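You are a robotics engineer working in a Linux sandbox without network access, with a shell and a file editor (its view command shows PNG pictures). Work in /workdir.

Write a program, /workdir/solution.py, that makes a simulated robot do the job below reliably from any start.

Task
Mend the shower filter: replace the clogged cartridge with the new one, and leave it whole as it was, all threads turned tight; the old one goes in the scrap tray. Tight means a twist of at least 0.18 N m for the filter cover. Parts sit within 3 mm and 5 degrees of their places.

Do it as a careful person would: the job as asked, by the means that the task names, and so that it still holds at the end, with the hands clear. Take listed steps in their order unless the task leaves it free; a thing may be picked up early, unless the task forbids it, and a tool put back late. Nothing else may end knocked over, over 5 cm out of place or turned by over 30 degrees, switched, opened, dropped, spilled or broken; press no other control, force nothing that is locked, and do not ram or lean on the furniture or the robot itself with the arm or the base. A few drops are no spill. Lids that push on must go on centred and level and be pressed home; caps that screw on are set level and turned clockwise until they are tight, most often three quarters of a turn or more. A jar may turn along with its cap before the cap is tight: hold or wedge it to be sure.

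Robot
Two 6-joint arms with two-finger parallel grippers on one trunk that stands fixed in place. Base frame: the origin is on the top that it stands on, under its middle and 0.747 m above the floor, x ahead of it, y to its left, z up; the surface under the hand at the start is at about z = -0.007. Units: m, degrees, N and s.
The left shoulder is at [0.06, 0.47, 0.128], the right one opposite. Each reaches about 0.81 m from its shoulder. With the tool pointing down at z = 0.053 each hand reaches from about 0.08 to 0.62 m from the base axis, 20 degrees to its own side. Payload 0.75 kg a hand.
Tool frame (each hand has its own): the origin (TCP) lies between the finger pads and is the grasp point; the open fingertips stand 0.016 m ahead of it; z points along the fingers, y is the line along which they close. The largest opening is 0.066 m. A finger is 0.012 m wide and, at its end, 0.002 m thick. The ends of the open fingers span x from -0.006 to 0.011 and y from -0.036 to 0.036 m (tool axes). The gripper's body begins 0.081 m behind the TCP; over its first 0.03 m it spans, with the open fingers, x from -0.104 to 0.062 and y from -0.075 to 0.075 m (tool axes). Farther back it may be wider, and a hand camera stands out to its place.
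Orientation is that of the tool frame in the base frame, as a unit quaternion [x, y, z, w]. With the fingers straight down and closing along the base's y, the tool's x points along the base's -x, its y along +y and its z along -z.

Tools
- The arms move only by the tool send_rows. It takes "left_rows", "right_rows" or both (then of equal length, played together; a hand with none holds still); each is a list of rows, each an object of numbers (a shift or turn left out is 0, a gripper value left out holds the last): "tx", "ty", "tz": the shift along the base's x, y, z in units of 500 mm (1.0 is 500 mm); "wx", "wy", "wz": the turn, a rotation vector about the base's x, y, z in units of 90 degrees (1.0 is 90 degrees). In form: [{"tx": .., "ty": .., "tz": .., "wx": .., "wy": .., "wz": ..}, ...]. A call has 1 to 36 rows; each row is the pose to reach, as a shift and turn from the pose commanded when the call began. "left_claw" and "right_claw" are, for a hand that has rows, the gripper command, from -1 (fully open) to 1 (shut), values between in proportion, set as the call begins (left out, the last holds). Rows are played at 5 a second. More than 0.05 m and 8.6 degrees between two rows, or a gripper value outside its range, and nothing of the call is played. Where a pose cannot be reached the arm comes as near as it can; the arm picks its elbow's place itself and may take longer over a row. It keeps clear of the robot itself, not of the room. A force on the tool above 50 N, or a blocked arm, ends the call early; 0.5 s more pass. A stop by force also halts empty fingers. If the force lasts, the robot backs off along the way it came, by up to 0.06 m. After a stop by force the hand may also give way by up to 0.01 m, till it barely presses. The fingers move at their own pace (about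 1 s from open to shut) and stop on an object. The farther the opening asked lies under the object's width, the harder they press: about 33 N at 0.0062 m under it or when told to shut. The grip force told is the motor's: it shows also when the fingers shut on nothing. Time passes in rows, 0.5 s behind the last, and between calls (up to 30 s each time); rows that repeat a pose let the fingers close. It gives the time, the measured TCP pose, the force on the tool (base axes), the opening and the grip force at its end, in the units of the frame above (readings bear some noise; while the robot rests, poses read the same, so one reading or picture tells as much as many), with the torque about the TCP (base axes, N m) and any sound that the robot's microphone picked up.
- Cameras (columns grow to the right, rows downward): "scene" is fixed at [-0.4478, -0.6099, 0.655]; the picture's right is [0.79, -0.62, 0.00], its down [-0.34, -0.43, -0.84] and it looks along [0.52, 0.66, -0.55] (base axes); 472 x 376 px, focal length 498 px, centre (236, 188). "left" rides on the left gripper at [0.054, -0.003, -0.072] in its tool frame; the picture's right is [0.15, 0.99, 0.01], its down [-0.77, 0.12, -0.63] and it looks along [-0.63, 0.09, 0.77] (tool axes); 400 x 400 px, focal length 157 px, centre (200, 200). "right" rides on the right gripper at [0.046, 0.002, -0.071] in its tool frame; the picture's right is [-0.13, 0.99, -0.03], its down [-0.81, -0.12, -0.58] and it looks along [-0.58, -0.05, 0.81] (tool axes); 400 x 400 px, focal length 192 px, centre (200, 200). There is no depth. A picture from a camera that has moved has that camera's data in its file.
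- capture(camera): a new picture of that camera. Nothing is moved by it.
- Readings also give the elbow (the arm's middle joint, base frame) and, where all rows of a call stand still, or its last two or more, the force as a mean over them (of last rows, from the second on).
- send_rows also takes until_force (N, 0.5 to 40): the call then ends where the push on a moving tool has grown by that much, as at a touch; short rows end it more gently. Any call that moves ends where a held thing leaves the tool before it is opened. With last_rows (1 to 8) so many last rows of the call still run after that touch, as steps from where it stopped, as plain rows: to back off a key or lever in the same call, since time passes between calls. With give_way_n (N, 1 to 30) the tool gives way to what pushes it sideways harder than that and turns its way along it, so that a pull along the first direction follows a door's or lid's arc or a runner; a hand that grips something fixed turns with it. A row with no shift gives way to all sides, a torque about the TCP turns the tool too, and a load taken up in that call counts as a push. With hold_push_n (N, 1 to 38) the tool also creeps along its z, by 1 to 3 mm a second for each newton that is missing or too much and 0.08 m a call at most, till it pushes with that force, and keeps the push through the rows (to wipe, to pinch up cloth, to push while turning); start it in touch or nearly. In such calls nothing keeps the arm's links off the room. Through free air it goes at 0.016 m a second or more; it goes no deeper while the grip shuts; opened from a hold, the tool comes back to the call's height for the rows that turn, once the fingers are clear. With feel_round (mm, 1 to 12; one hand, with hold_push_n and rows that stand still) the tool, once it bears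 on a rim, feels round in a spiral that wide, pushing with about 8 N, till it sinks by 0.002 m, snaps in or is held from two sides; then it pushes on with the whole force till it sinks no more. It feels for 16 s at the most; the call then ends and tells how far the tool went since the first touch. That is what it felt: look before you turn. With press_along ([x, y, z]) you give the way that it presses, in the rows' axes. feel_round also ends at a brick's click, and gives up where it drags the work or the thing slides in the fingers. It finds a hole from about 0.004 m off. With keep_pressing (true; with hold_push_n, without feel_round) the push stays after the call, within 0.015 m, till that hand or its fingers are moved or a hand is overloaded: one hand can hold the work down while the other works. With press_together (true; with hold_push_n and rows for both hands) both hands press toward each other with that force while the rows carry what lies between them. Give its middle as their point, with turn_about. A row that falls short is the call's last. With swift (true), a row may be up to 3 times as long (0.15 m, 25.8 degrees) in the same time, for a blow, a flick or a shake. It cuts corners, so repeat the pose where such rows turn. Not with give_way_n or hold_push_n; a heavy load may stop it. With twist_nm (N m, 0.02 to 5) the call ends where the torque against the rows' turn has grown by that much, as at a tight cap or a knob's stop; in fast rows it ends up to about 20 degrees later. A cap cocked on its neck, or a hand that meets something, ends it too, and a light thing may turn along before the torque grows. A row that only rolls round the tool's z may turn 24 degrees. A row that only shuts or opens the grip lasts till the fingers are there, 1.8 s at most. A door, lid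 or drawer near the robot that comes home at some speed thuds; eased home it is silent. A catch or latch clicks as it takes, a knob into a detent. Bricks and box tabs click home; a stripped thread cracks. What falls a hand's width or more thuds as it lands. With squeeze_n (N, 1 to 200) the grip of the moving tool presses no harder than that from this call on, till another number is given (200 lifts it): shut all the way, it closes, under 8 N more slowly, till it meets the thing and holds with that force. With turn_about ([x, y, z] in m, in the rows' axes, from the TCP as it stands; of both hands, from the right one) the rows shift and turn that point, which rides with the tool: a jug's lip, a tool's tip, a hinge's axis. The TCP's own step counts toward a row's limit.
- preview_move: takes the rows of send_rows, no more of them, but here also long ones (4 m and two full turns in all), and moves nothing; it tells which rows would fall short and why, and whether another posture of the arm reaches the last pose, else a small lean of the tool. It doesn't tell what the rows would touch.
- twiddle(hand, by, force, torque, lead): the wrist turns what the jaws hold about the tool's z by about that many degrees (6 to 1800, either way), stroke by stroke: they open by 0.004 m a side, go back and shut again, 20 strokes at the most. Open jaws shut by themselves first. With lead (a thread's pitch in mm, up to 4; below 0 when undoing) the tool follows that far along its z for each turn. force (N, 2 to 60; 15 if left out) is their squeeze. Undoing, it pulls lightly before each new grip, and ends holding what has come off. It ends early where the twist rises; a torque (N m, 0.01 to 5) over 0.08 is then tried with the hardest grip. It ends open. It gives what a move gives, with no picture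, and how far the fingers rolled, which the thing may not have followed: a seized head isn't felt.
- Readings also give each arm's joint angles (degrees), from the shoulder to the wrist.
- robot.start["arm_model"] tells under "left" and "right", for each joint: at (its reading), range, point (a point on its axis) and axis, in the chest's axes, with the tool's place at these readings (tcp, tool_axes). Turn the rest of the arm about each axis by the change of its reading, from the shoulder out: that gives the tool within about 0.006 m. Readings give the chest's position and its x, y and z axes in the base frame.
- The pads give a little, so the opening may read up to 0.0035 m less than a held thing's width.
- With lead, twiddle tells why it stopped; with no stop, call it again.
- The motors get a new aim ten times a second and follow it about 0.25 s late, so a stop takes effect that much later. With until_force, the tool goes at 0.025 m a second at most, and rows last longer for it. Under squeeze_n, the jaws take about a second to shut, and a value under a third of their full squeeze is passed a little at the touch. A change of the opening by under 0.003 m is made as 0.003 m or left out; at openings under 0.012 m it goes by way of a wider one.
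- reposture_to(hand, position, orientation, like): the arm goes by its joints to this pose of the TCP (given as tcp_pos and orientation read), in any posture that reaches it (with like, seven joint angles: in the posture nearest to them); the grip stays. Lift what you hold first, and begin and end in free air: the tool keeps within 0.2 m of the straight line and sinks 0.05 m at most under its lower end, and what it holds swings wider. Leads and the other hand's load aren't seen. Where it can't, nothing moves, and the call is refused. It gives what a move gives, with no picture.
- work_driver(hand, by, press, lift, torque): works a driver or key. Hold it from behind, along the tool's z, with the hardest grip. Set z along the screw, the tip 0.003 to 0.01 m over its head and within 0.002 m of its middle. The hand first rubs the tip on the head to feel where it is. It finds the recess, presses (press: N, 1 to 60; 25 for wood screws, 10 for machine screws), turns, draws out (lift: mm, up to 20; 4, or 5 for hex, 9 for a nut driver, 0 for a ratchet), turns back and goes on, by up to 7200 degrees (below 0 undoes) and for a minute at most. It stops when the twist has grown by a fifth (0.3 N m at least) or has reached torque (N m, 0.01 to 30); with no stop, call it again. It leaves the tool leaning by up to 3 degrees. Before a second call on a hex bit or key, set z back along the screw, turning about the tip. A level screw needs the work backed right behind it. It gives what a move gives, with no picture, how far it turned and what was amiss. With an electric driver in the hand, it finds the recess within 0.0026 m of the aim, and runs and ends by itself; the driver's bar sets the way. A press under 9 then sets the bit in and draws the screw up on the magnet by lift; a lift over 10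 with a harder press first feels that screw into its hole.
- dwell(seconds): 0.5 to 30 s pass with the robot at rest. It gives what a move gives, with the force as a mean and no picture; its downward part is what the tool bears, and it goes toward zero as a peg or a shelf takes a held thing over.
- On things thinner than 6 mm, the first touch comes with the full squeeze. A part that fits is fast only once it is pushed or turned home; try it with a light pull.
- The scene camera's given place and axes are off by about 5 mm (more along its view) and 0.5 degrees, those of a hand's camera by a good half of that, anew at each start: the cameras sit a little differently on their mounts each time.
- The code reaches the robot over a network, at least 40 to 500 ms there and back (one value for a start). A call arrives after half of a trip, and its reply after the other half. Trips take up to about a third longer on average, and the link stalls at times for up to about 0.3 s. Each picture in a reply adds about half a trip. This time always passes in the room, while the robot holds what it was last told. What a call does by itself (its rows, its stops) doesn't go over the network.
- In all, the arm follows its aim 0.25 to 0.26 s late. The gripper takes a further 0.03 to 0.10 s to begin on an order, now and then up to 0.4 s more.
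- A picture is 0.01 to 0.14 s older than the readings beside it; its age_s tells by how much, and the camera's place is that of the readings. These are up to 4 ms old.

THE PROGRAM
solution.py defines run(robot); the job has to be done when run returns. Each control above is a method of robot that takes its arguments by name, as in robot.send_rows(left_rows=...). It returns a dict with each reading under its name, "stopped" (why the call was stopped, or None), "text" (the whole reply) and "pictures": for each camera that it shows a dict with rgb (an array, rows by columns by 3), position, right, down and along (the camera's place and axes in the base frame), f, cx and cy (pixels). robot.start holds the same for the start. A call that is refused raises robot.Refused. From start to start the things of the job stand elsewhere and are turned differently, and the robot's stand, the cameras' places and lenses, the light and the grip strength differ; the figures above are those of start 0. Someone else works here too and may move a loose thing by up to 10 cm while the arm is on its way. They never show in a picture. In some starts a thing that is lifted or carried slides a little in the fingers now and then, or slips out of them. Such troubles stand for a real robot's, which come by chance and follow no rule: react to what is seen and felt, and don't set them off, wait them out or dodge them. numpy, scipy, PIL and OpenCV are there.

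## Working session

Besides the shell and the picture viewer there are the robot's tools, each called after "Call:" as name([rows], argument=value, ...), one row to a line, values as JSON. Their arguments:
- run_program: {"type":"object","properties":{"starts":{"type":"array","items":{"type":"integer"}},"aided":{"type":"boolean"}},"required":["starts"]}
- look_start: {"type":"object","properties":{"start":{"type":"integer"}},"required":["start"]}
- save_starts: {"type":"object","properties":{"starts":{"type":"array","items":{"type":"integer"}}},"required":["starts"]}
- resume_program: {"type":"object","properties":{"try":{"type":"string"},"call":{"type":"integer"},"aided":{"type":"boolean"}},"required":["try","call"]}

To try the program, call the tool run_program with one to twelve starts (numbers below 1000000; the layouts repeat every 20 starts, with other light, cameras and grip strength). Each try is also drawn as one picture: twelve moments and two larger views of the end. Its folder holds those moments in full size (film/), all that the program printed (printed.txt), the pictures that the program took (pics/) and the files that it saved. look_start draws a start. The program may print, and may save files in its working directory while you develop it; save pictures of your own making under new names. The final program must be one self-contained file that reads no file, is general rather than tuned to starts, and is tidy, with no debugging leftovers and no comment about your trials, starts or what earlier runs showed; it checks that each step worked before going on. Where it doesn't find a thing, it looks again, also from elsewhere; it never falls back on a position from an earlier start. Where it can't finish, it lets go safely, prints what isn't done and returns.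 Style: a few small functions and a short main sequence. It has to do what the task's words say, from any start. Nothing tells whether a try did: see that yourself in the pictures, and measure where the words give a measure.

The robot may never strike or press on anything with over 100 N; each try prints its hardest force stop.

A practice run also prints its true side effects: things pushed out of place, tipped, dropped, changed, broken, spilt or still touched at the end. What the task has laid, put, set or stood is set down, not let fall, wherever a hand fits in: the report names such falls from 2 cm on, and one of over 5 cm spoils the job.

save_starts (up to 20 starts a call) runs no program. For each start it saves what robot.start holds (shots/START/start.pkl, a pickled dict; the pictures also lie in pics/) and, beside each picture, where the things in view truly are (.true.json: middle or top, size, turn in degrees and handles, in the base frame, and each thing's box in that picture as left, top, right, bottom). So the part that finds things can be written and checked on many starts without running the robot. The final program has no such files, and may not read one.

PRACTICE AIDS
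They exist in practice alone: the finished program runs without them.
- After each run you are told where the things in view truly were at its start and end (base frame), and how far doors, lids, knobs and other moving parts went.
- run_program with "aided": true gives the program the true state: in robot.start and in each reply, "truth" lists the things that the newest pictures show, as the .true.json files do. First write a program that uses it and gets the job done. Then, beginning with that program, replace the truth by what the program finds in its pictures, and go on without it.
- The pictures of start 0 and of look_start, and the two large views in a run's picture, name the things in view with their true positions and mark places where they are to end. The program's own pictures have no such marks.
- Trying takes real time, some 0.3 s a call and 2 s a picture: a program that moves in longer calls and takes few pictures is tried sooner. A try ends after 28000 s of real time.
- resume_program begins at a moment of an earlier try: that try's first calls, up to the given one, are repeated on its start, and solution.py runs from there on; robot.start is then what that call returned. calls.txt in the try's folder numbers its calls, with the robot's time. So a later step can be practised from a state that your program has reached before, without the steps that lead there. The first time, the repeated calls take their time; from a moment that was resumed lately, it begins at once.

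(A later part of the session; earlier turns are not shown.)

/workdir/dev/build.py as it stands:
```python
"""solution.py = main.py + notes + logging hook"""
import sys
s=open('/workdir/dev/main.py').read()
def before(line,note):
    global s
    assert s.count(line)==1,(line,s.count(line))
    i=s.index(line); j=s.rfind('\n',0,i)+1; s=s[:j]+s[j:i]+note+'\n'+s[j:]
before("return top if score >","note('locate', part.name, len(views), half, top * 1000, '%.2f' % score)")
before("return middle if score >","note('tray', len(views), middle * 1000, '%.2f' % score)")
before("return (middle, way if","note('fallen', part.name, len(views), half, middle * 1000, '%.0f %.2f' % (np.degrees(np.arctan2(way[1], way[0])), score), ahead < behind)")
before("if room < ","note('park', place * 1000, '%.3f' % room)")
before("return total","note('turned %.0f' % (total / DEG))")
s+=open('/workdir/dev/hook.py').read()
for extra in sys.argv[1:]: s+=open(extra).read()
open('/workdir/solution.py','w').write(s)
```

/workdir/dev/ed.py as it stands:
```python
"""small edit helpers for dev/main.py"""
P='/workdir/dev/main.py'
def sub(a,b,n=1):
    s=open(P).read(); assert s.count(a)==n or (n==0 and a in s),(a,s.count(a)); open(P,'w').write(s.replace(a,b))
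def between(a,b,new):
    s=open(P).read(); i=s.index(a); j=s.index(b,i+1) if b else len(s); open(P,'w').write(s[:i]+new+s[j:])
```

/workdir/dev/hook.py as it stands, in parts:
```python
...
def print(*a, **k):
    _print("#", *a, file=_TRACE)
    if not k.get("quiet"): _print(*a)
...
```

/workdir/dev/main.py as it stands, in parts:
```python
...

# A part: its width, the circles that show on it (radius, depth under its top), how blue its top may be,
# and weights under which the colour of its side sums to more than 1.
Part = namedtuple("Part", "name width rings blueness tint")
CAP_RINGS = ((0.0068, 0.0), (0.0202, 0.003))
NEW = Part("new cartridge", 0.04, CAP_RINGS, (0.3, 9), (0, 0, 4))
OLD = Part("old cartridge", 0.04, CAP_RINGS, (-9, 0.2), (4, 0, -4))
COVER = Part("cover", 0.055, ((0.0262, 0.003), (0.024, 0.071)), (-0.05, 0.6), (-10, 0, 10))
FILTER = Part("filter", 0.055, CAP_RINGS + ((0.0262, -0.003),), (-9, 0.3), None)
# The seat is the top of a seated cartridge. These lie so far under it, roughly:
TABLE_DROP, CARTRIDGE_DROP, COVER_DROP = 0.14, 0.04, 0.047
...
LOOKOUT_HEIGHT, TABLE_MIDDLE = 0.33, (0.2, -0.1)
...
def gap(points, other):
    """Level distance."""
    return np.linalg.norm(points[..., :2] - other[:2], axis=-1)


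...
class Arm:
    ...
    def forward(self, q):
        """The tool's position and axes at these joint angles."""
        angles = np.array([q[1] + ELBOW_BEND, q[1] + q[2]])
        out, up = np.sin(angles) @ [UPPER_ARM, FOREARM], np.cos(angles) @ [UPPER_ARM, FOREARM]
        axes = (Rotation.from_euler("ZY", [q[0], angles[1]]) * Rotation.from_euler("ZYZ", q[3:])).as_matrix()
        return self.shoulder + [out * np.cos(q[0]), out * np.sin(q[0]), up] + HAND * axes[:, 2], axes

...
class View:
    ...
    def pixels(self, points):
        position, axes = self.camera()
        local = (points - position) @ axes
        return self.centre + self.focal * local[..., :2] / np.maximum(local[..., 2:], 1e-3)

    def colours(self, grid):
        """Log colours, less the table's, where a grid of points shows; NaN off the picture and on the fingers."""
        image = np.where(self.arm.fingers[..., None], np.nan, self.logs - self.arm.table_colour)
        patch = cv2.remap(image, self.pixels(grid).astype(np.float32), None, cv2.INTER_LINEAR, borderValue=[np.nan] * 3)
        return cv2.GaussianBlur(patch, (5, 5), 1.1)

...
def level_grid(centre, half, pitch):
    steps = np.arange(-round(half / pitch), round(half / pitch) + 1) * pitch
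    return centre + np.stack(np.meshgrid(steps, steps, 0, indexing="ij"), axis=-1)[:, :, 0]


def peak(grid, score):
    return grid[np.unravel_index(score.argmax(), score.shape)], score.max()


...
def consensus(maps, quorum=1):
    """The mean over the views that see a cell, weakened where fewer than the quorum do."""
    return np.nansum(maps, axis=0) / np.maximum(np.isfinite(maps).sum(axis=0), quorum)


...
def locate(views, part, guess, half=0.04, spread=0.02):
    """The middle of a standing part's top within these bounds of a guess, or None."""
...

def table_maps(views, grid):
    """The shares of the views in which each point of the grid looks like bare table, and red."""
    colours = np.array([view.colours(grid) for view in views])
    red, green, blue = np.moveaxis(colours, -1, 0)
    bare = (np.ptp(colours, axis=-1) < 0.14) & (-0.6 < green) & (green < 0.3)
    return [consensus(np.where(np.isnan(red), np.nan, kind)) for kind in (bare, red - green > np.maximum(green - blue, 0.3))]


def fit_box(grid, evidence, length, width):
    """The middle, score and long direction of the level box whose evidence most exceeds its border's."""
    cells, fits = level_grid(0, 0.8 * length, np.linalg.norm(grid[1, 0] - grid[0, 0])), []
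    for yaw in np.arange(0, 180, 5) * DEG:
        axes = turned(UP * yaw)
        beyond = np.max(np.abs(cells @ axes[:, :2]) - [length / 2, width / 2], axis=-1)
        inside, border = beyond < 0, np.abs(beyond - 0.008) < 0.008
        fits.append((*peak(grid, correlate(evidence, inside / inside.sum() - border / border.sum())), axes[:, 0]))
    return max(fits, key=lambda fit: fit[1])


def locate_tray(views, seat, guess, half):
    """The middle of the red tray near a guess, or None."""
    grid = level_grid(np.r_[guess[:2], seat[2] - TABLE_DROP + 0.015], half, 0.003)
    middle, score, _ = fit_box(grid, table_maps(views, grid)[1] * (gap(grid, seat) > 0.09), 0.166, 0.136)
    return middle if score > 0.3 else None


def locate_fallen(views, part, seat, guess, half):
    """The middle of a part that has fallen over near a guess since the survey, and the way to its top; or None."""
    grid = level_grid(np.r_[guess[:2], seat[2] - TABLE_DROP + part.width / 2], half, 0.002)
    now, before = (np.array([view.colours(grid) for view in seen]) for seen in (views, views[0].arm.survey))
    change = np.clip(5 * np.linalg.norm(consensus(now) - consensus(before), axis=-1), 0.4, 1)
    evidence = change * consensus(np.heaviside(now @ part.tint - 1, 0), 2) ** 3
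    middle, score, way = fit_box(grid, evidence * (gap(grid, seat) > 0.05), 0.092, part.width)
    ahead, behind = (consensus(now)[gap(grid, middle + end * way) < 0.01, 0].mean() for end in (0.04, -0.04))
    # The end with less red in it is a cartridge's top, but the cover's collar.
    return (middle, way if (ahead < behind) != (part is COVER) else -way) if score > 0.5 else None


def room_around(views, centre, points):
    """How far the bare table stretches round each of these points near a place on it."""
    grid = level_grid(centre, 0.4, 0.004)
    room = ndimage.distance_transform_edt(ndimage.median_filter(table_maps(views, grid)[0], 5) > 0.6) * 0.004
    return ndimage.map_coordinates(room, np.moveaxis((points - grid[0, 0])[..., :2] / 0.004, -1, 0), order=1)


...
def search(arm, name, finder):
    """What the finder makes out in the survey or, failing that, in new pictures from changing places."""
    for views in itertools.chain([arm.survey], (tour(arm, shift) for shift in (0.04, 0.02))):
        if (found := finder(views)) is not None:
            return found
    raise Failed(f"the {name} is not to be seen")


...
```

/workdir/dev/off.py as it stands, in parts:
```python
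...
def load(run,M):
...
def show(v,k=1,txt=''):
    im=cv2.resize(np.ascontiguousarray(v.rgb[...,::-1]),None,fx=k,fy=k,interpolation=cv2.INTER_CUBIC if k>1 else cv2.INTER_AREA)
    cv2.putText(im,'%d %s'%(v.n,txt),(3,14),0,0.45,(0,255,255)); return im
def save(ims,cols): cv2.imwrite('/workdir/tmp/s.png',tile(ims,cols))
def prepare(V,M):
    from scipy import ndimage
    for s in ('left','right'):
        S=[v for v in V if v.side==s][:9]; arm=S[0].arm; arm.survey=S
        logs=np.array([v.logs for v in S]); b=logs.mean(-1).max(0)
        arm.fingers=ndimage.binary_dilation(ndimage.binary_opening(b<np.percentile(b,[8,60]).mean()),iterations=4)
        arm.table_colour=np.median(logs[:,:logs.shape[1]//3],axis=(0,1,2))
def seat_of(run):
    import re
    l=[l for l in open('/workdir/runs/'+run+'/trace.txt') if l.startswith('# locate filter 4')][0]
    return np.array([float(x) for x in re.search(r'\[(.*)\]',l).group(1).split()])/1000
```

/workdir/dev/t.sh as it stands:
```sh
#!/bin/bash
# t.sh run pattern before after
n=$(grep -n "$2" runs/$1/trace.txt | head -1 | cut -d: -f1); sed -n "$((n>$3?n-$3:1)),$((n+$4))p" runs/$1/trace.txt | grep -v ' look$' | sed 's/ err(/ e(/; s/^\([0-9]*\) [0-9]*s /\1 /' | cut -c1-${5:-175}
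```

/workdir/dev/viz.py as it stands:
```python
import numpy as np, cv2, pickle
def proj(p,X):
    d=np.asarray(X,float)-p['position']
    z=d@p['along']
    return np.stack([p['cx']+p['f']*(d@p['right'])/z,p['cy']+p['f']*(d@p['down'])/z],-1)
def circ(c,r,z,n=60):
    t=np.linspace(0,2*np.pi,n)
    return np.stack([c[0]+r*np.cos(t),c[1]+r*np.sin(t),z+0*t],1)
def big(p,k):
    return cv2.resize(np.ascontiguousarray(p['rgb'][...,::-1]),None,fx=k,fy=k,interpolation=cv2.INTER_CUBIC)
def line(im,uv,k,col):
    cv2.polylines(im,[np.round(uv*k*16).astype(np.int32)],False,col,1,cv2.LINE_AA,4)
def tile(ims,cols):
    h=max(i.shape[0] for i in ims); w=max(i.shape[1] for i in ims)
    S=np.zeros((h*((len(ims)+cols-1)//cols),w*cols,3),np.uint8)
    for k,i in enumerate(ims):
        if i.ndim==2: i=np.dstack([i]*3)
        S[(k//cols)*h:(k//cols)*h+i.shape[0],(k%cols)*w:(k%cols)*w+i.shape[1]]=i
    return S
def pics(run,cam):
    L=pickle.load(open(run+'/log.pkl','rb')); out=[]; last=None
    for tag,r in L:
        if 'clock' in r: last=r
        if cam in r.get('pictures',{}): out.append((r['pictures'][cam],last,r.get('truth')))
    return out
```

```bash
cd /workdir && cat > dev/n.sh <<'E'
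#!/bin/bash
# n.sh run pattern count: notes and stops from the first match on
n=$(grep -n "$2" runs/$1/trace.txt | head -1 | cut -d: -f1); awk -v n=$n 'NR>=n-2 { if ($1 ~ /^[0-9]+$/) c=$1; if (/^#/ || /STOP/ || / !/) print c, $0 }' runs/$1/trace.txt | sed 's/; the commanded pose is now the measured one//; s/ err([^)]*)//; s/  */ /g; s/ cartridge//' | head -$3 | cut -c1-${4:-250}
E
chmod +x dev/n.sh; for r in 45 36 21 23; do echo == $r; dev/n.sh 027_start$r "Trying" 24; done
```

```text
== 45
142 142 234s l attempt/scrap_old/pick/lift/probe at(344.1,-92.3,153.9 r-6) F(-4,7,-4) Mz-0.02 op0.0 old(336,-73,99 y-83 t27) STOP stopped in row 1 (left hand): the held thing left the tool
142 # Trying again: the left hand met something or lost what it held.
147 # tray 9 [384.5 212.5 20. ] 0.81
155 # locate old 4 0.04 [323.5 -54.5 146. ] 0.19
164 # locate old 4 0.04 [383.5 198.5 115. ] 0.16
164 # fallen old 4 0.075 [332.5 244.5 25. ] 90 0.55 False
169 # locate new 9 0.32 [ 296. -256. 98.3] 0.90
177 # locate new 4 0.04 [ 296. -254.5 100.3] 0.92
185 # locate new 1 0.04 [ 296.5 -254.5 100.3] 0.90
190 # DROP new 0.9
192 192 331s r attempt/seat_new/put/release at(340.2,-111.0,250.0 r83) F(0,0,-2) Mz-0.02 op65.6 new(411,-235,12 y-104 t90) !heard: thud
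193 # Trying again: the new slipped out of the fingers.
198 # locate new 9 0.32 [ 296. -256. 98.3] 0.90
206 # locate new 4 0.04 [ 256. -296. 78.3] -0.00
206 # fallen new 4 0.1 [ 196. -356. 25.] 0 0.00 False
229 # fallen new 9 0.42 [ 372. -392. 25.] 165 0.80 False
237 # locate new 4 0.04 [ 332. -432. 85.] 0.00
237 # fallen new 4 0.1 [ 370. -390. 25.] 165 0.75 False
255 # park [ 238.5 -314.5 5. ] 0.113
317 # locate new 9 0.36 [ 368.8 -397. 93.8] 0.11
335 # fallen new 9 0.42 [ 576. -342. 25.] 175 0.30 True
335 # locate new 9 0.36 [ 238.3 -318.2 102.5] 0.91
343 # locate new 4 0.04 [ 239.8 -317.8 100.5] 0.93
346 # locate new 1 0.04 [ 239.3 -317.2 100.5] 0.91
== 36
196 196 391s r attempt/seat_new/put/release at(262.5,-205.0,238.8 r-12) F(-1,-1,-4) Mz-0.05 op65.5 new(301,-279,16 y172 t90) !heard: thud
197 # Trying again: the new slipped out of the fingers.
202 # locate new 9 0.32 [ 288. -204. 94.3] 0.84
210 # locate new 4 0.04 [ 248. -244. 74.3] -0.00
210 # fallen new 4 0.1 [ 188. -132. 7.7] 0 0.01 False
233 # fallen new 9 0.42 [ 598. -430. 7.7] 130 0.52 True
235 235 466s r ck/take/inspect/look_from/settle/probe at(496.1,-421.3,189.7 r5) F(-4,0,-1) Mz-0.08 op65.9 STOP stopped in row 15 (right hand): the force on the tool passed its limit at 82 N (the readings are from after the stop)
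235 # Trying again: the right hand met something or lost what it held.
240 # locate new 9 0.32 [ 288. -204. 94.3] 0.84
248 # locate new 4 0.04 [ 248. -244. 74.3] -0.00
248 # fallen new 4 0.1 [ 188. -132. 7.7] 0 0.01 False
271 # fallen new 9 0.42 [ 580. -440. 7.7] 90 0.32 True
271 # locate new 9 0.36 [ 323.8 -329.5 67.7] 0.13
289 # fallen new 9 0.42 [ 602. -170. 7.7] 90 0.37 False
289 # locate new 9 0.36 [ 312.5 -325. 76.4] 0.13
307 # fallen new 9 0.42 [ 580. -432. 7.7] 90 0.36 False
307 # locate new 9 0.36 [ 314.8 -327.2 76.4] 0.12
312 # Not done: new in, cover on and tight (the new cartridge could not be found and gripped).
== 21
273 # Trying again: the right hand met something or lost what it held.
289 # locate cover 4 0.04 [ 18. -269.5 103.7] 0.13
289 # fallen cover 4 0.1 [ 26.5 -296.5 34.2] 95 0.86 True
307 # park [ 218.5 -296.5 6.7] 0.100
341 # fallen cover 9 0.42 [ 28. -302. 34.2] 95 0.80 True
349 # locate cover 4 0.04 [ 27. -322.5 93.7] 0.12
349 # fallen cover 4 0.1 [ 28. -304. 34.2] 95 0.81 True
367 # park [ 218.5 -296.5 6.7] 0.098
370 370 r anchor moved [-0.8 0.4 0.4] !right hand out of reach, approached as far as the arm can: row 7 (row 7: the arm would meet the robot's body; short by 0.006 m and 0.0 degrees)
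371 # Trying again: it found no way there; nothing moved.
386 # locate cover 4 0.04 [ 18. -269.5 104.7] 0.13
386 # fallen cover 4 0.1 [ 26.5 -296.5 34.2] 95 0.86 True
404 # park [ 218.5 -296.5 6.7] 0.101
420 # Not done: cover on and tight (it found no way there; nothing moved).
== 23
222 222 376s r attempt/seat_new/put/release at(149.3,-116.5,250.8 r11) F(1,0,-1) Mz0.01 op65.9 new(231,-136,15 y76 t90) !heard: thud
223 # Trying again: the new slipped out of the fingers.
228 # locate new 9 0.32 [182. -92. 105.7] 0.90
236 # locate new 4 0.04 [ 142. -132. 85.7] -0.00
236 # fallen new 4 0.1 [ 228. -138. 25.7] 165 0.56 False
254 # park [ 271. -374. 5.7] 0.070
345 # fallen new 9 0.42 [602. 76. 25.7] 90 0.52 True
349 349 549s r ck/take/inspect/look_from/settle/probe at(471.5,90.9,170.9 r-104) F(2,4,0) Mz0.01 op65.8 STOP stopped in row 17 (right hand): the arm was blocked (hand on something outside)
349 # Trying again: the right hand met something or lost what it held.
354 # locate new 9 0.32 [182. -92. 105.7] 0.90
362 # locate new 4 0.04 [ 142. -132. 85.7] -0.00
362 # fallen new 4 0.1 [150. -60. 25.7] 0 0.05 True
385 # fallen new 9 0.42 [ 576. -388. 25.7] 0 0.54 False
387 387 612s r ck/take/inspect/look_from/settle/probe at(430.9,-380.1,221.3 r1) F(2,0,1) Mz-0.05 op65.9 STOP stopped in row 14 (right hand): the force on the tool passed its limit at 64 N (the readings are from after the stop)
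392 # Not done: new in, cover on and tight (the right hand met something or lost what it held).
```

```bash
cd /workdir && cat > tmp/a.py <<'E'
import sys; sys.path.insert(0,'dev')
from off import *; import main as M
ims=[]
for r,ns in (('36',(217,219,221,231)),('23',(230,232,234,236)),('21',(283,285,287,289))):
    V=load('027_start'+r,M); ims+=[show(min(V,key=lambda v:abs(v.n-n)),0.75,r) for n in ns]
save(ims,4)
E
python3 tmp/a.py; dev/n.sh 027_start22 "DROP" 30 200 | grep -v "old\|new\|tray"; dev/t.sh 027_start21 "Trying" 3 0 250;  dev/t.sh 027_start21 "^307 " 0 18 190
```

```text
259 # DROP cover 0.4
261 261 435s r attempt/refit_cover/put/release at(260.1,-216.3,256.9 r-70) F(2,3,1) Mz-0.04 op65.9 cov(113,-308,51 y138 t171) !heard: thud
272 # Trying again: the cover slipped out of the fingers.
287 # locate cover 4 0.04 [ 302.5 -296.5 112.7] 0.02
287 # fallen cover 4 0.1 [ 197. -396.5 35.2] 0 0.00 False
311 # fallen cover 9 0.42 [ 126. -312. 35.2] 0 0.20 True
311 # locate cover 9 0.36 [ 125.8 -309.2 96.4] 0.57
319 # locate cover 4 0.04 [ 127.3 -305.2 76.4] 0.56
324 # locate cover 1 0.04 [ 127.8 -304.2 76.4] 0.40
371 # Trying again: the cover does not catch its thread.
386 # locate cover 4 0.04 [ 296.5 -296. 104.7] 0.53
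389 # locate cover 1 0.04 [ 296.5 -295.5 104.7] 0.56
432 # Not done: cover on and tight (the cover does not catch its thread).
271 r pt/refit_cover/grip_cover/settle/probe at(139.3,-86.2,180.6 r-140) e(0.8,0.3,-1.0,0.2,0.1,-0.1) F(-0,2,5) Mz-0.05 op65.9
272 r pt/refit_cover/grip_cover/settle/probe at(139.1,-87.1,127.1 r-140) e(0.6,-0.6,0.4,-0.3,0.1,0.1) F(1,2,5) Mz-0.02 op65.9
273 r attempt/refit_cover/grip_cover/grip at(138.6,-87.0,125.4 r-140) e(0.1,-0.5,-1.3,-0.1,0.0,0.1) F(1,5,7) Mz0.01 op42.0
# Trying again: the right hand met something or lost what it held.
# park [ 218.5 -296.5    6.7] 0.100
308 r r/pick/take/stand_up/take_fallen/probe at(82.4,-304.9,265.1 r-101) e(54.8,3.6,50.9,-9.9,-1.4,73.4) F(1,3,5) Mz0.02 op65.9
309 r r/pick/take/stand_up/take_fallen/probe at(28.3,-307.1,217.4 r-171) e(0.8,1.3,3.3,-0.1,0.2,3.6) F(-1,2,6) Mz-0.03 op65.9
310 r r/pick/take/stand_up/take_fallen/probe at(25.4,-307.5,215.8 r-174) e(-2.2,1.0,1.6,0.3,0.3,0.4) F(0,3,5) Mz-0.03 op65.9
311 r take/stand_up/take_fallen/settle/probe at(27.8,-307.0,96.8 r-174) e(0.2,1.4,2.6,0.3,0.1,0.2) F(2,-1,5) Mz-0.01 op65.9
312 r take/stand_up/take_fallen/settle/probe at(27.6,-308.2,94.9 r-174) e(0.0,0.3,0.7,0.1,0.0,0.5) F(0,3,4) Mz0.00 op65.9
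313 r /take/stand_up/take_fallen/lower/probe at(27.7,-308.2,94.9 r-174) e(0.1,0.3,3.0,0.1,0.0,0.5) F(0,3,5) Mz0.01 op65.9
314 r /take/stand_up/take_fallen/lower/probe at(27.7,-308.2,94.9 r-174) e(0.1,0.3,3.0,0.1,0.0,0.5) F(0,4,5) Mz0.01 op65.9
315 r r/pick/take/stand_up/take_fallen/probe at(26.7,-306.5,109.7 r-173) e(-0.8,1.9,5.3,0.7,0.2,0.7) F(0,1,-6) Mz0.02 op65.9
316 r er/pick/take/stand_up/take_fallen/grip at(26.6,-305.9,111.0 r-173) e(-0.9,2.5,6.6,0.8,0.1,0.8) F(1,-0,-2) Mz-0.02 op0.0
317 r /refit_cover/pick/let_go/release/probe at(27.1,-307.2,112.5 r-173) e(-0.5,1.3,1.5,0.3,0.1,0.6) F(-1,2,-6) Mz0.01 op0.0
318 r ttempt/refit_cover/pick/let_go/release at(27.2,-307.7,113.3 r-173) e(-0.3,0.8,2.3,0.4,0.2,0.6) F(-0,-4,-3) Mz-0.05 op65.5
319 r refit_cover/pick/let_go/withdraw/probe at(27.4,-306.5,246.9 r-174) e(-0.2,1.9,6.9,0.9,0.6,0.1) F(-1,-3,-7) Mz0.01 op65.5
320 r refit_cover/pick/let_go/withdraw/probe at(79.1,-303.8,285.8 r-103) e(-75.9,1.6,-44.2,15.3,1.1,-103.3) F(-2,-2,-8) Mz0.03 op65.5
321 r refit_cover/pick/let_go/withdraw/probe at(147.2,-302.9,329.6 r-13) e(-7.8,2.6,-0.4,1.5,0.5,-13.2) F(-2,-3,-8) Mz0.05 op65.5
322 r refit_cover/pick/let_go/withdraw/probe at(156.0,-303.0,335.3 r0) e(1.0,2.5,5.3,-0.6,0.3,0.4) F(-3,-4,-10) Mz0.03 op65.5
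323 r refit_cover/pick/let_go/withdraw/probe at(235.5,-366.5,335.2 r1) e(2.3,3.5,5.2,-0.1,0.1,0.8) F(-4,-2,-7) Mz0.00 op65.5
324 r /sightings/tour/look_from/settle/probe at(235.3,-366.5,335.3 r1) e(2.1,3.5,5.3,0.0,0.1,0.9) F(5,2,7) Mz0.03 op65.5
```

View /workdir/tmp/s.png

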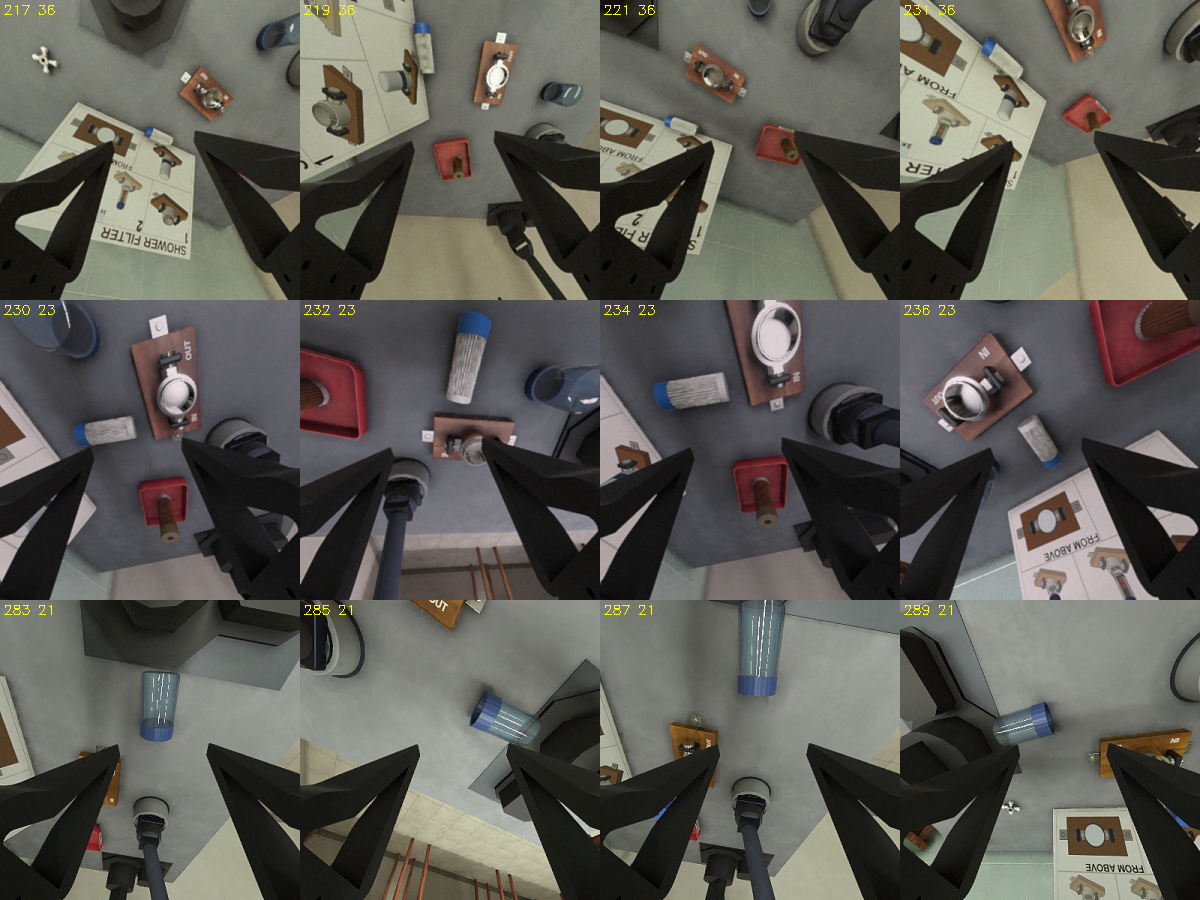

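```bash
cd /workdir && cat > tmp/a.py <<'E'
import sys; sys.path.insert(0,'dev')
from off import *; import main as M
from main import *
np.set_printoptions(precision=2); rows=[]
for r in sorted(glob.glob('runs/02[456]_*')):
    r=r[5:]; V=load(r,M); prepare(V,M); seat=seat_of(r); S=V[0].arm.survey
    t=M.locate_tray(S,seat,seat+[0,0.25,0],0.35)
    c=np.array([v.colours(level_grid(t,0.075,0.003)) for v in S]).reshape(-1,3); c=c[(c[:,0]-c[:,1]>0.3)]
    H=[v for v in V if v.side=='left' and v.op<0.05][0]; p=H.arm.forward(H.joints+H.arm.errors[:6])[0]
    px=H.pixels(p+0.025*H.arm.forward(H.joints+H.arm.errors[:6])[1][:,2]).astype(int)
    o=np.median((H.logs-H.arm.table_colour)[px[1]-22:px[1]-8,px[0]-20:px[0]+20],axis=(0,1))
    rows.append(np.r_[np.percentile(c[:,0]-c[:,1],[10,50]),np.percentile(c[:,1]-c[:,2],[50,90]),o[0]-o[1],o[1]-o[2]])
R=np.array(rows); print(R[np.argsort(R[:,0])][:6]); print(R[np.argsort(-R[:,4])][:6]);print(R[np.argsort(R[:,4]+R[:,5])][:3]); print(R.min(0),R.max(0))
V=load('027_start45',M); save([show(v,0.75) for v in V if 147<v.n<156],4)
E
python3 tmp/a.py
```

```text
[[0.42 0.5  0.2  0.33 0.25 0.47]
 [0.42 0.57 0.34 0.65 0.41 0.48]
 [0.45 0.55 0.13 0.21 0.47 0.49]
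 [0.45 0.57 0.26 0.47 0.4  0.29]
 [0.46 0.59 0.17 0.27 0.41 0.61]
 [0.46 0.61 0.27 0.48 0.49 0.39]]
[[0.46 0.61 0.27 0.48 0.49 0.39]
 [0.53 0.65 0.46 0.75 0.48 0.57]
 [0.45 0.55 0.13 0.21 0.47 0.49]
 [0.49 0.62 0.18 0.28 0.47 0.62]
 [0.65 0.79 0.03 0.07 0.46 0.43]
 [0.55 0.7  0.17 0.25 0.46 0.42]]
[[ 0.5   0.6   0.23  0.36  0.39  0.19]
 [ 0.71  0.83  0.01  0.04  0.29  0.34]
 [ 0.72  0.85 -0.14 -0.1   0.43  0.21]]
[ 0.42  0.5  -0.14 -0.1   0.25  0.19] [0.72 0.85 0.46 0.75 0.49 0.84]
```

View /workdir/tmp/s.png

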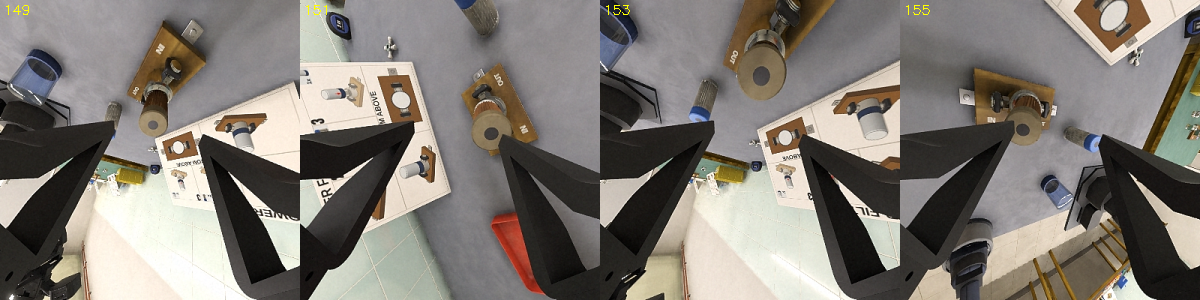

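```bash
cd /workdir && cat > tmp/e.py <<'E'
import sys; sys.path.insert(0,'dev')
from ed import *
between("# A part: its width","# The seat is",'''# A part: its width, the circles that show on it (radius, depth under its top), how blue its top may be,
# and a test for the colour of its side.
Part = namedtuple("Part", "name width rings blueness side")
CAP_RINGS = ((0.0068, 0.0), (0.0202, 0.003))
NEW = Part("new cartridge", 0.04, CAP_RINGS, (0.3, 9), lambda red, green, blue: blue > 0.25)
OLD = Part("old cartridge", 0.04, CAP_RINGS, (-9, 0.2), lambda red, green, blue: red > blue + 0.25)
COVER = Part("cover", 0.055, ((0.0262, 0.003), (0.024, 0.071)), (-0.05, 0.6), lambda red, green, blue: blue > red + 0.1)
FILTER = Part("filter", 0.055, CAP_RINGS + ((0.0262, -0.003),), (-9, 0.3), None)
''')
between("def table_maps(","def fit_box(",'''def is_bare(red, green, blue):
    return (np.ptp([red, green, blue], axis=0) < 0.14) & (-0.6 < green) & (green < 0.3)


def is_red(red, green, blue):
    return red - green > np.maximum(green - blue, 0.3)


def share(views, grid, test, quorum=1):
    """The share of the views in which each point of the grid passes a colour test."""
    red, green, blue = np.moveaxis([view.colours(grid) for view in views], -1, 0)
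    return consensus(np.where(np.isnan(red), np.nan, test(red, green, blue)), quorum)


def open_table(arm, grid):
    """Where the survey showed the tray, bare table or nothing wider than a cartridge."""
    size = round(0.05 / gap(grid[1, 0], grid[0, 0]))
    return ndimage.grey_closing(share(arm.survey, grid, is_bare) + share(arm.survey, grid, is_red), size) > 0.3


''')
sub("np.linalg.norm(grid[1, 0] - grid[0, 0])","gap(grid[1, 0], grid[0, 0])")
sub("table_maps(views, grid)[1]","share(views, grid, is_red)")
sub("table_maps(views, grid)[0]","share(views, grid, is_bare)")
between("def locate_fallen(","def room_around(",'''def locate_fallen(views, part, seat, guess, half):
    """The middle of a part that lies on the open table near a guess, and the way to its top; or None."""
    arm, grid = views[0].arm, level_grid(np.r_[guess[:2], seat[2] - TABLE_DROP + part.width / 2], half + 0.07, 0.002)
    not_tray = 1 - np.minimum(share(views, grid, is_red), share(arm.survey, grid, is_red))
    evidence = (share(views, grid, part.side, 2) * not_tray) ** 3 * open_table(arm, grid)
    middle, score, way = fit_box(grid, evidence, 0.092, part.width)
    if score < 0.5 or gap(middle, guess) > half:
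        return None
    # The end with less red in it is a cartridge's top, but the cover's collar.
    red = consensus([view.colours(grid)[..., 0] for view in views])
    ahead, behind = (red[gap(grid, middle + end * way) < 0.01].mean() for end in (0.04, -0.04))
    return middle, way if (ahead < behind) != (part is COVER) else -way


''')
E
python3 tmp/e.py; sed -i "s/^before(\"return (middle, way if\".*/before(\"if score < 0.5 or\",\"note('fallen', part.name, len(views), half, middle * 1000, '%.0f %.2f' % (np.degrees(np.arctan2(way[1], way[0])), score))\")/" dev/build.py
cat > tmp/a.py <<'E'
import sys,time,itertools; sys.path.insert(0,'dev')
from off import *; import main as M
from main import *
P={'old':OLD,'new':NEW,'cov':COVER}
R=[]
def fb(grid,e,*a):
    R[:]=[fit_box(grid,e,*a),fit_box(grid,e*(gap(grid,c)>0.07),*a)]; return R[0]
M.fit_box=fb
for r,k in (('014_start16','old'),('014_start4','old'),('014_start8','old'),('014_start5','new'),('014_start3','cov'),('014_start0','cov'),('026_start45','cov'),('025_start36','old'),('024_start25','cov'),('027_start36','new'),('027_start23','new'),('027_start45','new'),('027_start21','cov'),('027_start24','cov'),('027_start45','old'),('027_start20','old'),('027_start47','old')):
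    V=load(r,M); prepare(V,M); seat=seat_of(r); TT=[v for v in V if 'tour' in v.who and v.n>100]; g,h=np.array([0.2,-0.1]),0.42
    if k=='old' and r[:3]=='027': TT=[v for v in V if 'is_scr' in v.who]; g,h=np.array(TT[0].truth['tray']['centre']),0.06
    T=TT[:9]
    t=T[-1].truth[k]; c=np.array(t['centre'])
    f=M.locate_fallen(T,P[k],seat,g,h); al=f[1] if f else [1,0]
    print(r,k,'tilt',t['tilt'],(R[0][0]-c)[:2]*1000,'%.2f dir %.0f'%(R[0][1],np.degrees(np.arctan2(al[1],al[0]))),'false',R[1][0][:2]*1000,'%.2f'%R[1][1])
V=load('027_start45',M); prepare(V,M); seat=seat_of('027_start45'); T=[v for v in V if 147<v.n<156]
pk=M.peak; F=[]
M.peak=lambda g,s:(F.append(pk(g,s)),F[-1])[1]
for TT,h in ((T,0.08),(T[2:3],0.08),([v for v in V if 'is_scr' in v.who],0.08)):
    F.clear(); M.locate(TT,OLD,seat,h); b=max(F,key=lambda f:f[1]); print(b[0]*1000,b[1])
V=load('025_start36',M); prepare(V,M); seat=seat_of('025_start36'); T=[v for v in V if 'measure' in v.who][-4:]
F.clear(); M.locate(T,OLD,seat,0.08); b=max(F,key=lambda f:f[1]); print('empty',b[0]*1000,b[1])
E
python3 tmp/a.py
```

```text
014_start16 old tilt 90 [-26. -11.] 0.79 dir -155 false [ 128. -234.] 0.56
014_start4 old tilt 90 [-4.  2.] 0.89 dir 80 false [388.  32.] 0.38
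014_start8 old tilt 90 [2. 2.] 0.88 dir 120 false [ 452. -276.] 0.45
014_start5 new tilt 90 [ 1. -5.] 0.80 dir -10 false [ 528. -336.] 0.62
014_start3 cov tilt 91 [0. 4.] 0.82 dir -80 false [-14.  68.] 0.23
014_start0 cov tilt 91 [ 7. -1.] 0.73 dir 15 false [-22.  70.] 0.20
026_start45 cov tilt 91 [-3. -3.] 0.78 dir -25 false [-34. 118.] 0.13
025_start36 old tilt 0 [  19. -507.] 0.54 dir -90 false [ 362. -460.] 0.54
024_start25 cov tilt 0 [2. 1.] 0.46 dir 0 false [-16.  74.] 0.17
027_start36 new tilt 90 [ 256. -147.] 0.67 dir 0 false [ 604. -434.] 0.67
027_start23 new tilt 90 [ 1. -3.] 0.67 dir -15 false [ 378. -366.] 0.56
027_start45 new tilt 90 [ 0. -6.] 0.80 dir -15 false [668.  52.] 0.51
027_start21 cov tilt 91 [-8.  6.] 0.83 dir -85 false [-38.  64.] 0.16
027_start24 cov tilt 0 [19.  1.] 0.39 dir 0 false [-6. 18.] 0.12
027_start45 old tilt 27 [ 53. 201.] 0.02 dir 0 false [389. 128.] 0.02
027_start20 old tilt 90 [-49.  14.] 0.21 dir 0 false [193. 212.] 0.02
027_start47 old tilt 63 [ 3. -5.] 0.69 dir -115 false [269. 226.] 0.08
[322.5 -52.  146. ] 0.5823905380369084
[320. -47. 154.] 0.626162764694526
[320.5 -57.  128. ] 0.16426150452868493
empty [ 180.5 -163.   136.7] 0.19012864534295815
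```

```bash
cd /workdir && cat > tmp/b.py <<'E'
import sys,time,itertools; sys.path.insert(0,'dev')
from off import *; import main as M
from main import *
A,B,C=[],[],[]
for r,k in (('014_start16','old'),('014_start5','new'),('027_start36','new'),('027_start23','new'),('025_start36','old')):
    V=load(r,M); prepare(V,M); seat=seat_of(r); T=[v for v in V if 'tour' in v.who and v.n>100][:9]; arm=T[0].arm
    g=level_grid(np.r_[0.2,-0.1,seat[2]-0.12],0.49,0.004)
    f=lambda x:np.dstack([(np.clip(x,0,1)*255).astype(np.uint8)]*3)
    A.append(np.clip(np.exp(consensus([v.colours(g) for v in T]))*110-8,0,255).astype(np.uint8)[...,::-1].copy())
    s=share(arm.survey,g,is_bare); rd=share(arm.survey,g,is_red); im=f(s); im[...,2]=np.clip(s+rd,0,1)*255; B.append(im)
    C.append(f(ndimage.grey_closing(ndimage.grey_opening(s+rd,7),13)>0.45))
save(A+B+C,5)
E
python3 tmp/b.py
```

```text
(no output)
```

View /workdir/tmp/s.png

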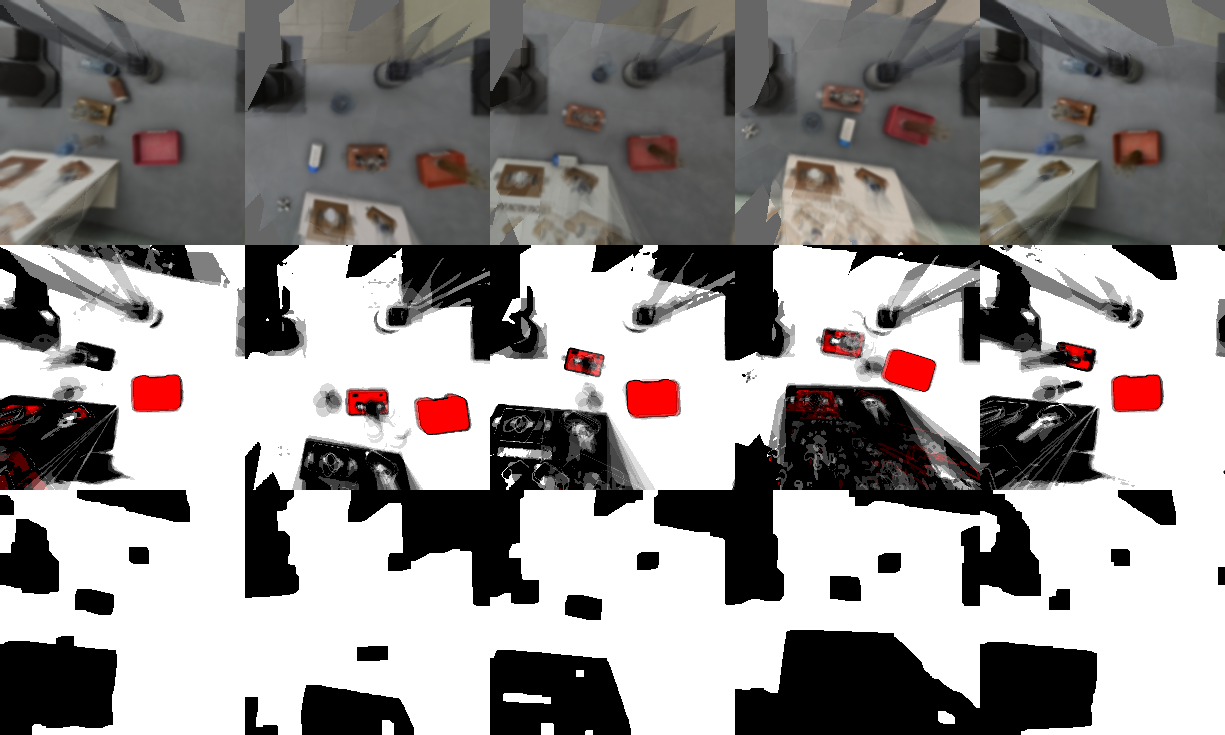

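```bash
cd /workdir && cat > tmp/e.py <<'E'
import sys; sys.path.insert(0,'dev')
from ed import *
between("def open_table(","def fit_box(",'''def open_table(arm, points):
    """Whether the survey showed bare table at these points, or nothing wider than a cartridge."""
    grid = level_grid(np.r_[TABLE_MIDDLE, 0.02], 0.5, 0.005)
    regions = ndimage.label(ndimage.grey_opening(share(arm.survey, grid, is_bare), 5) > 0.45)[0]
    table = regions == 1 + np.bincount(regions.ravel())[1:].argmax()
    return read_map(ndimage.grey_closing(table.astype(float), 11), grid, points) > 0.5


''')
sub("def peak(",'''def read_map(values, grid, points):
    cells = (points - grid[0, 0])[..., :2] / gap(grid[1, 0], grid[0, 0])
    return ndimage.map_coordinates(values, np.moveaxis(np.atleast_2d(cells), -1, 0), order=1)


def peak(''')
sub("    return ndimage.map_coordinates(room, np.moveaxis((points - grid[0, 0])[..., :2] / 0.004, -1, 0), order=1)","    return read_map(room, grid, points)")
between("    arm, grid = views[0].arm, level_grid(","    middle, score, way = fit_box",'''    grid = level_grid(np.r_[guess[:2], seat[2] - TABLE_DROP + part.width / 2], half + 0.07, 0.002)
    evidence = share(views, grid, part.side, 2) ** 3 * open_table(views[0].arm, grid)
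''')
E
python3 tmp/e.py; sed -i "s/,('027_start45','old'),('027_start20','old'),('027_start47','old')//; /^V=load('027_start45'/,\$d" tmp/a.py; cat >> tmp/a.py <<'E'
import re
for r in sorted(glob.glob('runs/027_*')):
    r=r[5:]; V=load(r,M); prepare(V,M); T=[v for v in V if 'is_scr' in v.who][:4]
    l=[l for l in open('runs/'+r+'/trace.txt') if l.startswith('# tray')]
    t=np.array([float(x) for x in re.search(r'\[(.*)\]',l[-1]).group(1).split()])/1000
    g=level_grid(t,0.045,0.003); d=gap(g,t)<0.045
    print(r,'%.2f empty %.2f'%tuple(1-share(S,g,is_red)[d].mean() for S in (T,T[0].arm.survey)),l[-1].strip(),T[0].truth['tray']['centre'])
o=[]
for r in sorted(glob.glob('runs/02[456]_*')):
    r=r[5:]; V=load(r,M); prepare(V,M); seat=seat_of(r); S=V[0].arm.survey; c=seat
    t=M.locate_tray(S,seat,seat+[0,0.25,0],0.35); g=level_grid(t,0.045,0.003); o.append('%.2f'%(1-share(S,g,is_red)[gap(g,t)<0.045].mean()))
print(*o)
E
python3 tmp/a.py
```

```text
014_start16 old tilt 90 [-26. -11.] 0.79 dir -155 false [ 194. -194.] 0.15
014_start4 old tilt 90 [-4.  2.] 0.88 dir 80 false [214. -58.] 0.23
014_start8 old tilt 90 [2. 2.] 0.89 dir 120 false [ 222. -150.] 0.02
014_start5 new tilt 90 [ 1. -5.] 0.80 dir -10 false [ 602. -376.] 0.13
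014_start3 cov tilt 91 [0. 4.] 0.82 dir -80 false [-36. 116.] 0.20
014_start0 cov tilt 91 [ 7. -1.] 0.73 dir 15 false [-42. 120.] 0.16
026_start45 cov tilt 91 [-3. -3.] 0.79 dir -20 false [434.  12.] 0.06
025_start36 old tilt 0 [ 37. -59.] 0.14 dir 0 false [ 118. -266.] 0.11
024_start25 cov tilt 0 [2. 1.] 0.46 dir 0 false [434.   6.] 0.06
027_start36 new tilt 90 [2. 1.] 0.20 dir 0 false [ 370. -572.] 0.10
027_start23 new tilt 90 [ 1. -3.] 0.67 dir -15 false [ 482. -432.] 0.10
027_start45 new tilt 90 [ 0. -6.] 0.80 dir -15 false [ 484. -306.] 0.18
027_start21 cov tilt 91 [-8.  6.] 0.83 dir -85 false [-60. 120.] 0.14
027_start24 cov tilt 0 [19.  1.] 0.39 dir 0 false [-78. 190.] 0.10
027_start20 0.03 empty 0.00 # tray 9 [144.5 255.5  18. ] 0.92 [0.147, 0.252, 0.01]
027_start21 0.44 empty 0.00 # tray 2 [222.5 205.5  21.7] 0.68 [0.228, 0.208, 0.014]
027_start22 0.35 empty 0.00 # tray 2 [176.  239.5  22.7] 0.73 [0.167, 0.228, 0.016]
027_start23 0.34 empty 0.00 # tray 2 [203.  111.   20.7] 0.62 [0.202, 0.115, 0.011]
027_start24 0.32 empty 0.00 # tray 2 [ 74.5 232.    3.7] 0.83 [0.076, 0.233, 0.011]
027_start36 0.39 empty 0.00 # tray 2 [298.5  49.    2.7] 0.59 [0.312, 0.051, 0.014]
027_start45 0.00 empty 0.00 # tray 9 [384.5 212.5  20. ] 0.81 [0.385, 0.21, 0.008]
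027_start47 0.19 empty 0.00 # tray 9 [328.5 186.   10.3] 0.86 [0.311, 0.176, 0.012]
0.00 0.00 0.00 0.00 0.00 0.00 0.00 0.00 0.00 0.00 0.00 0.00 0.00 0.00 0.00 0.00 0.00 0.00 0.00 0.00 0.00 0.00 0.00 0.00 0.00 0.00 0.00 0.00 0.00 0.00 0.00 0.00 0.00 0.00 0.00 0.00
```

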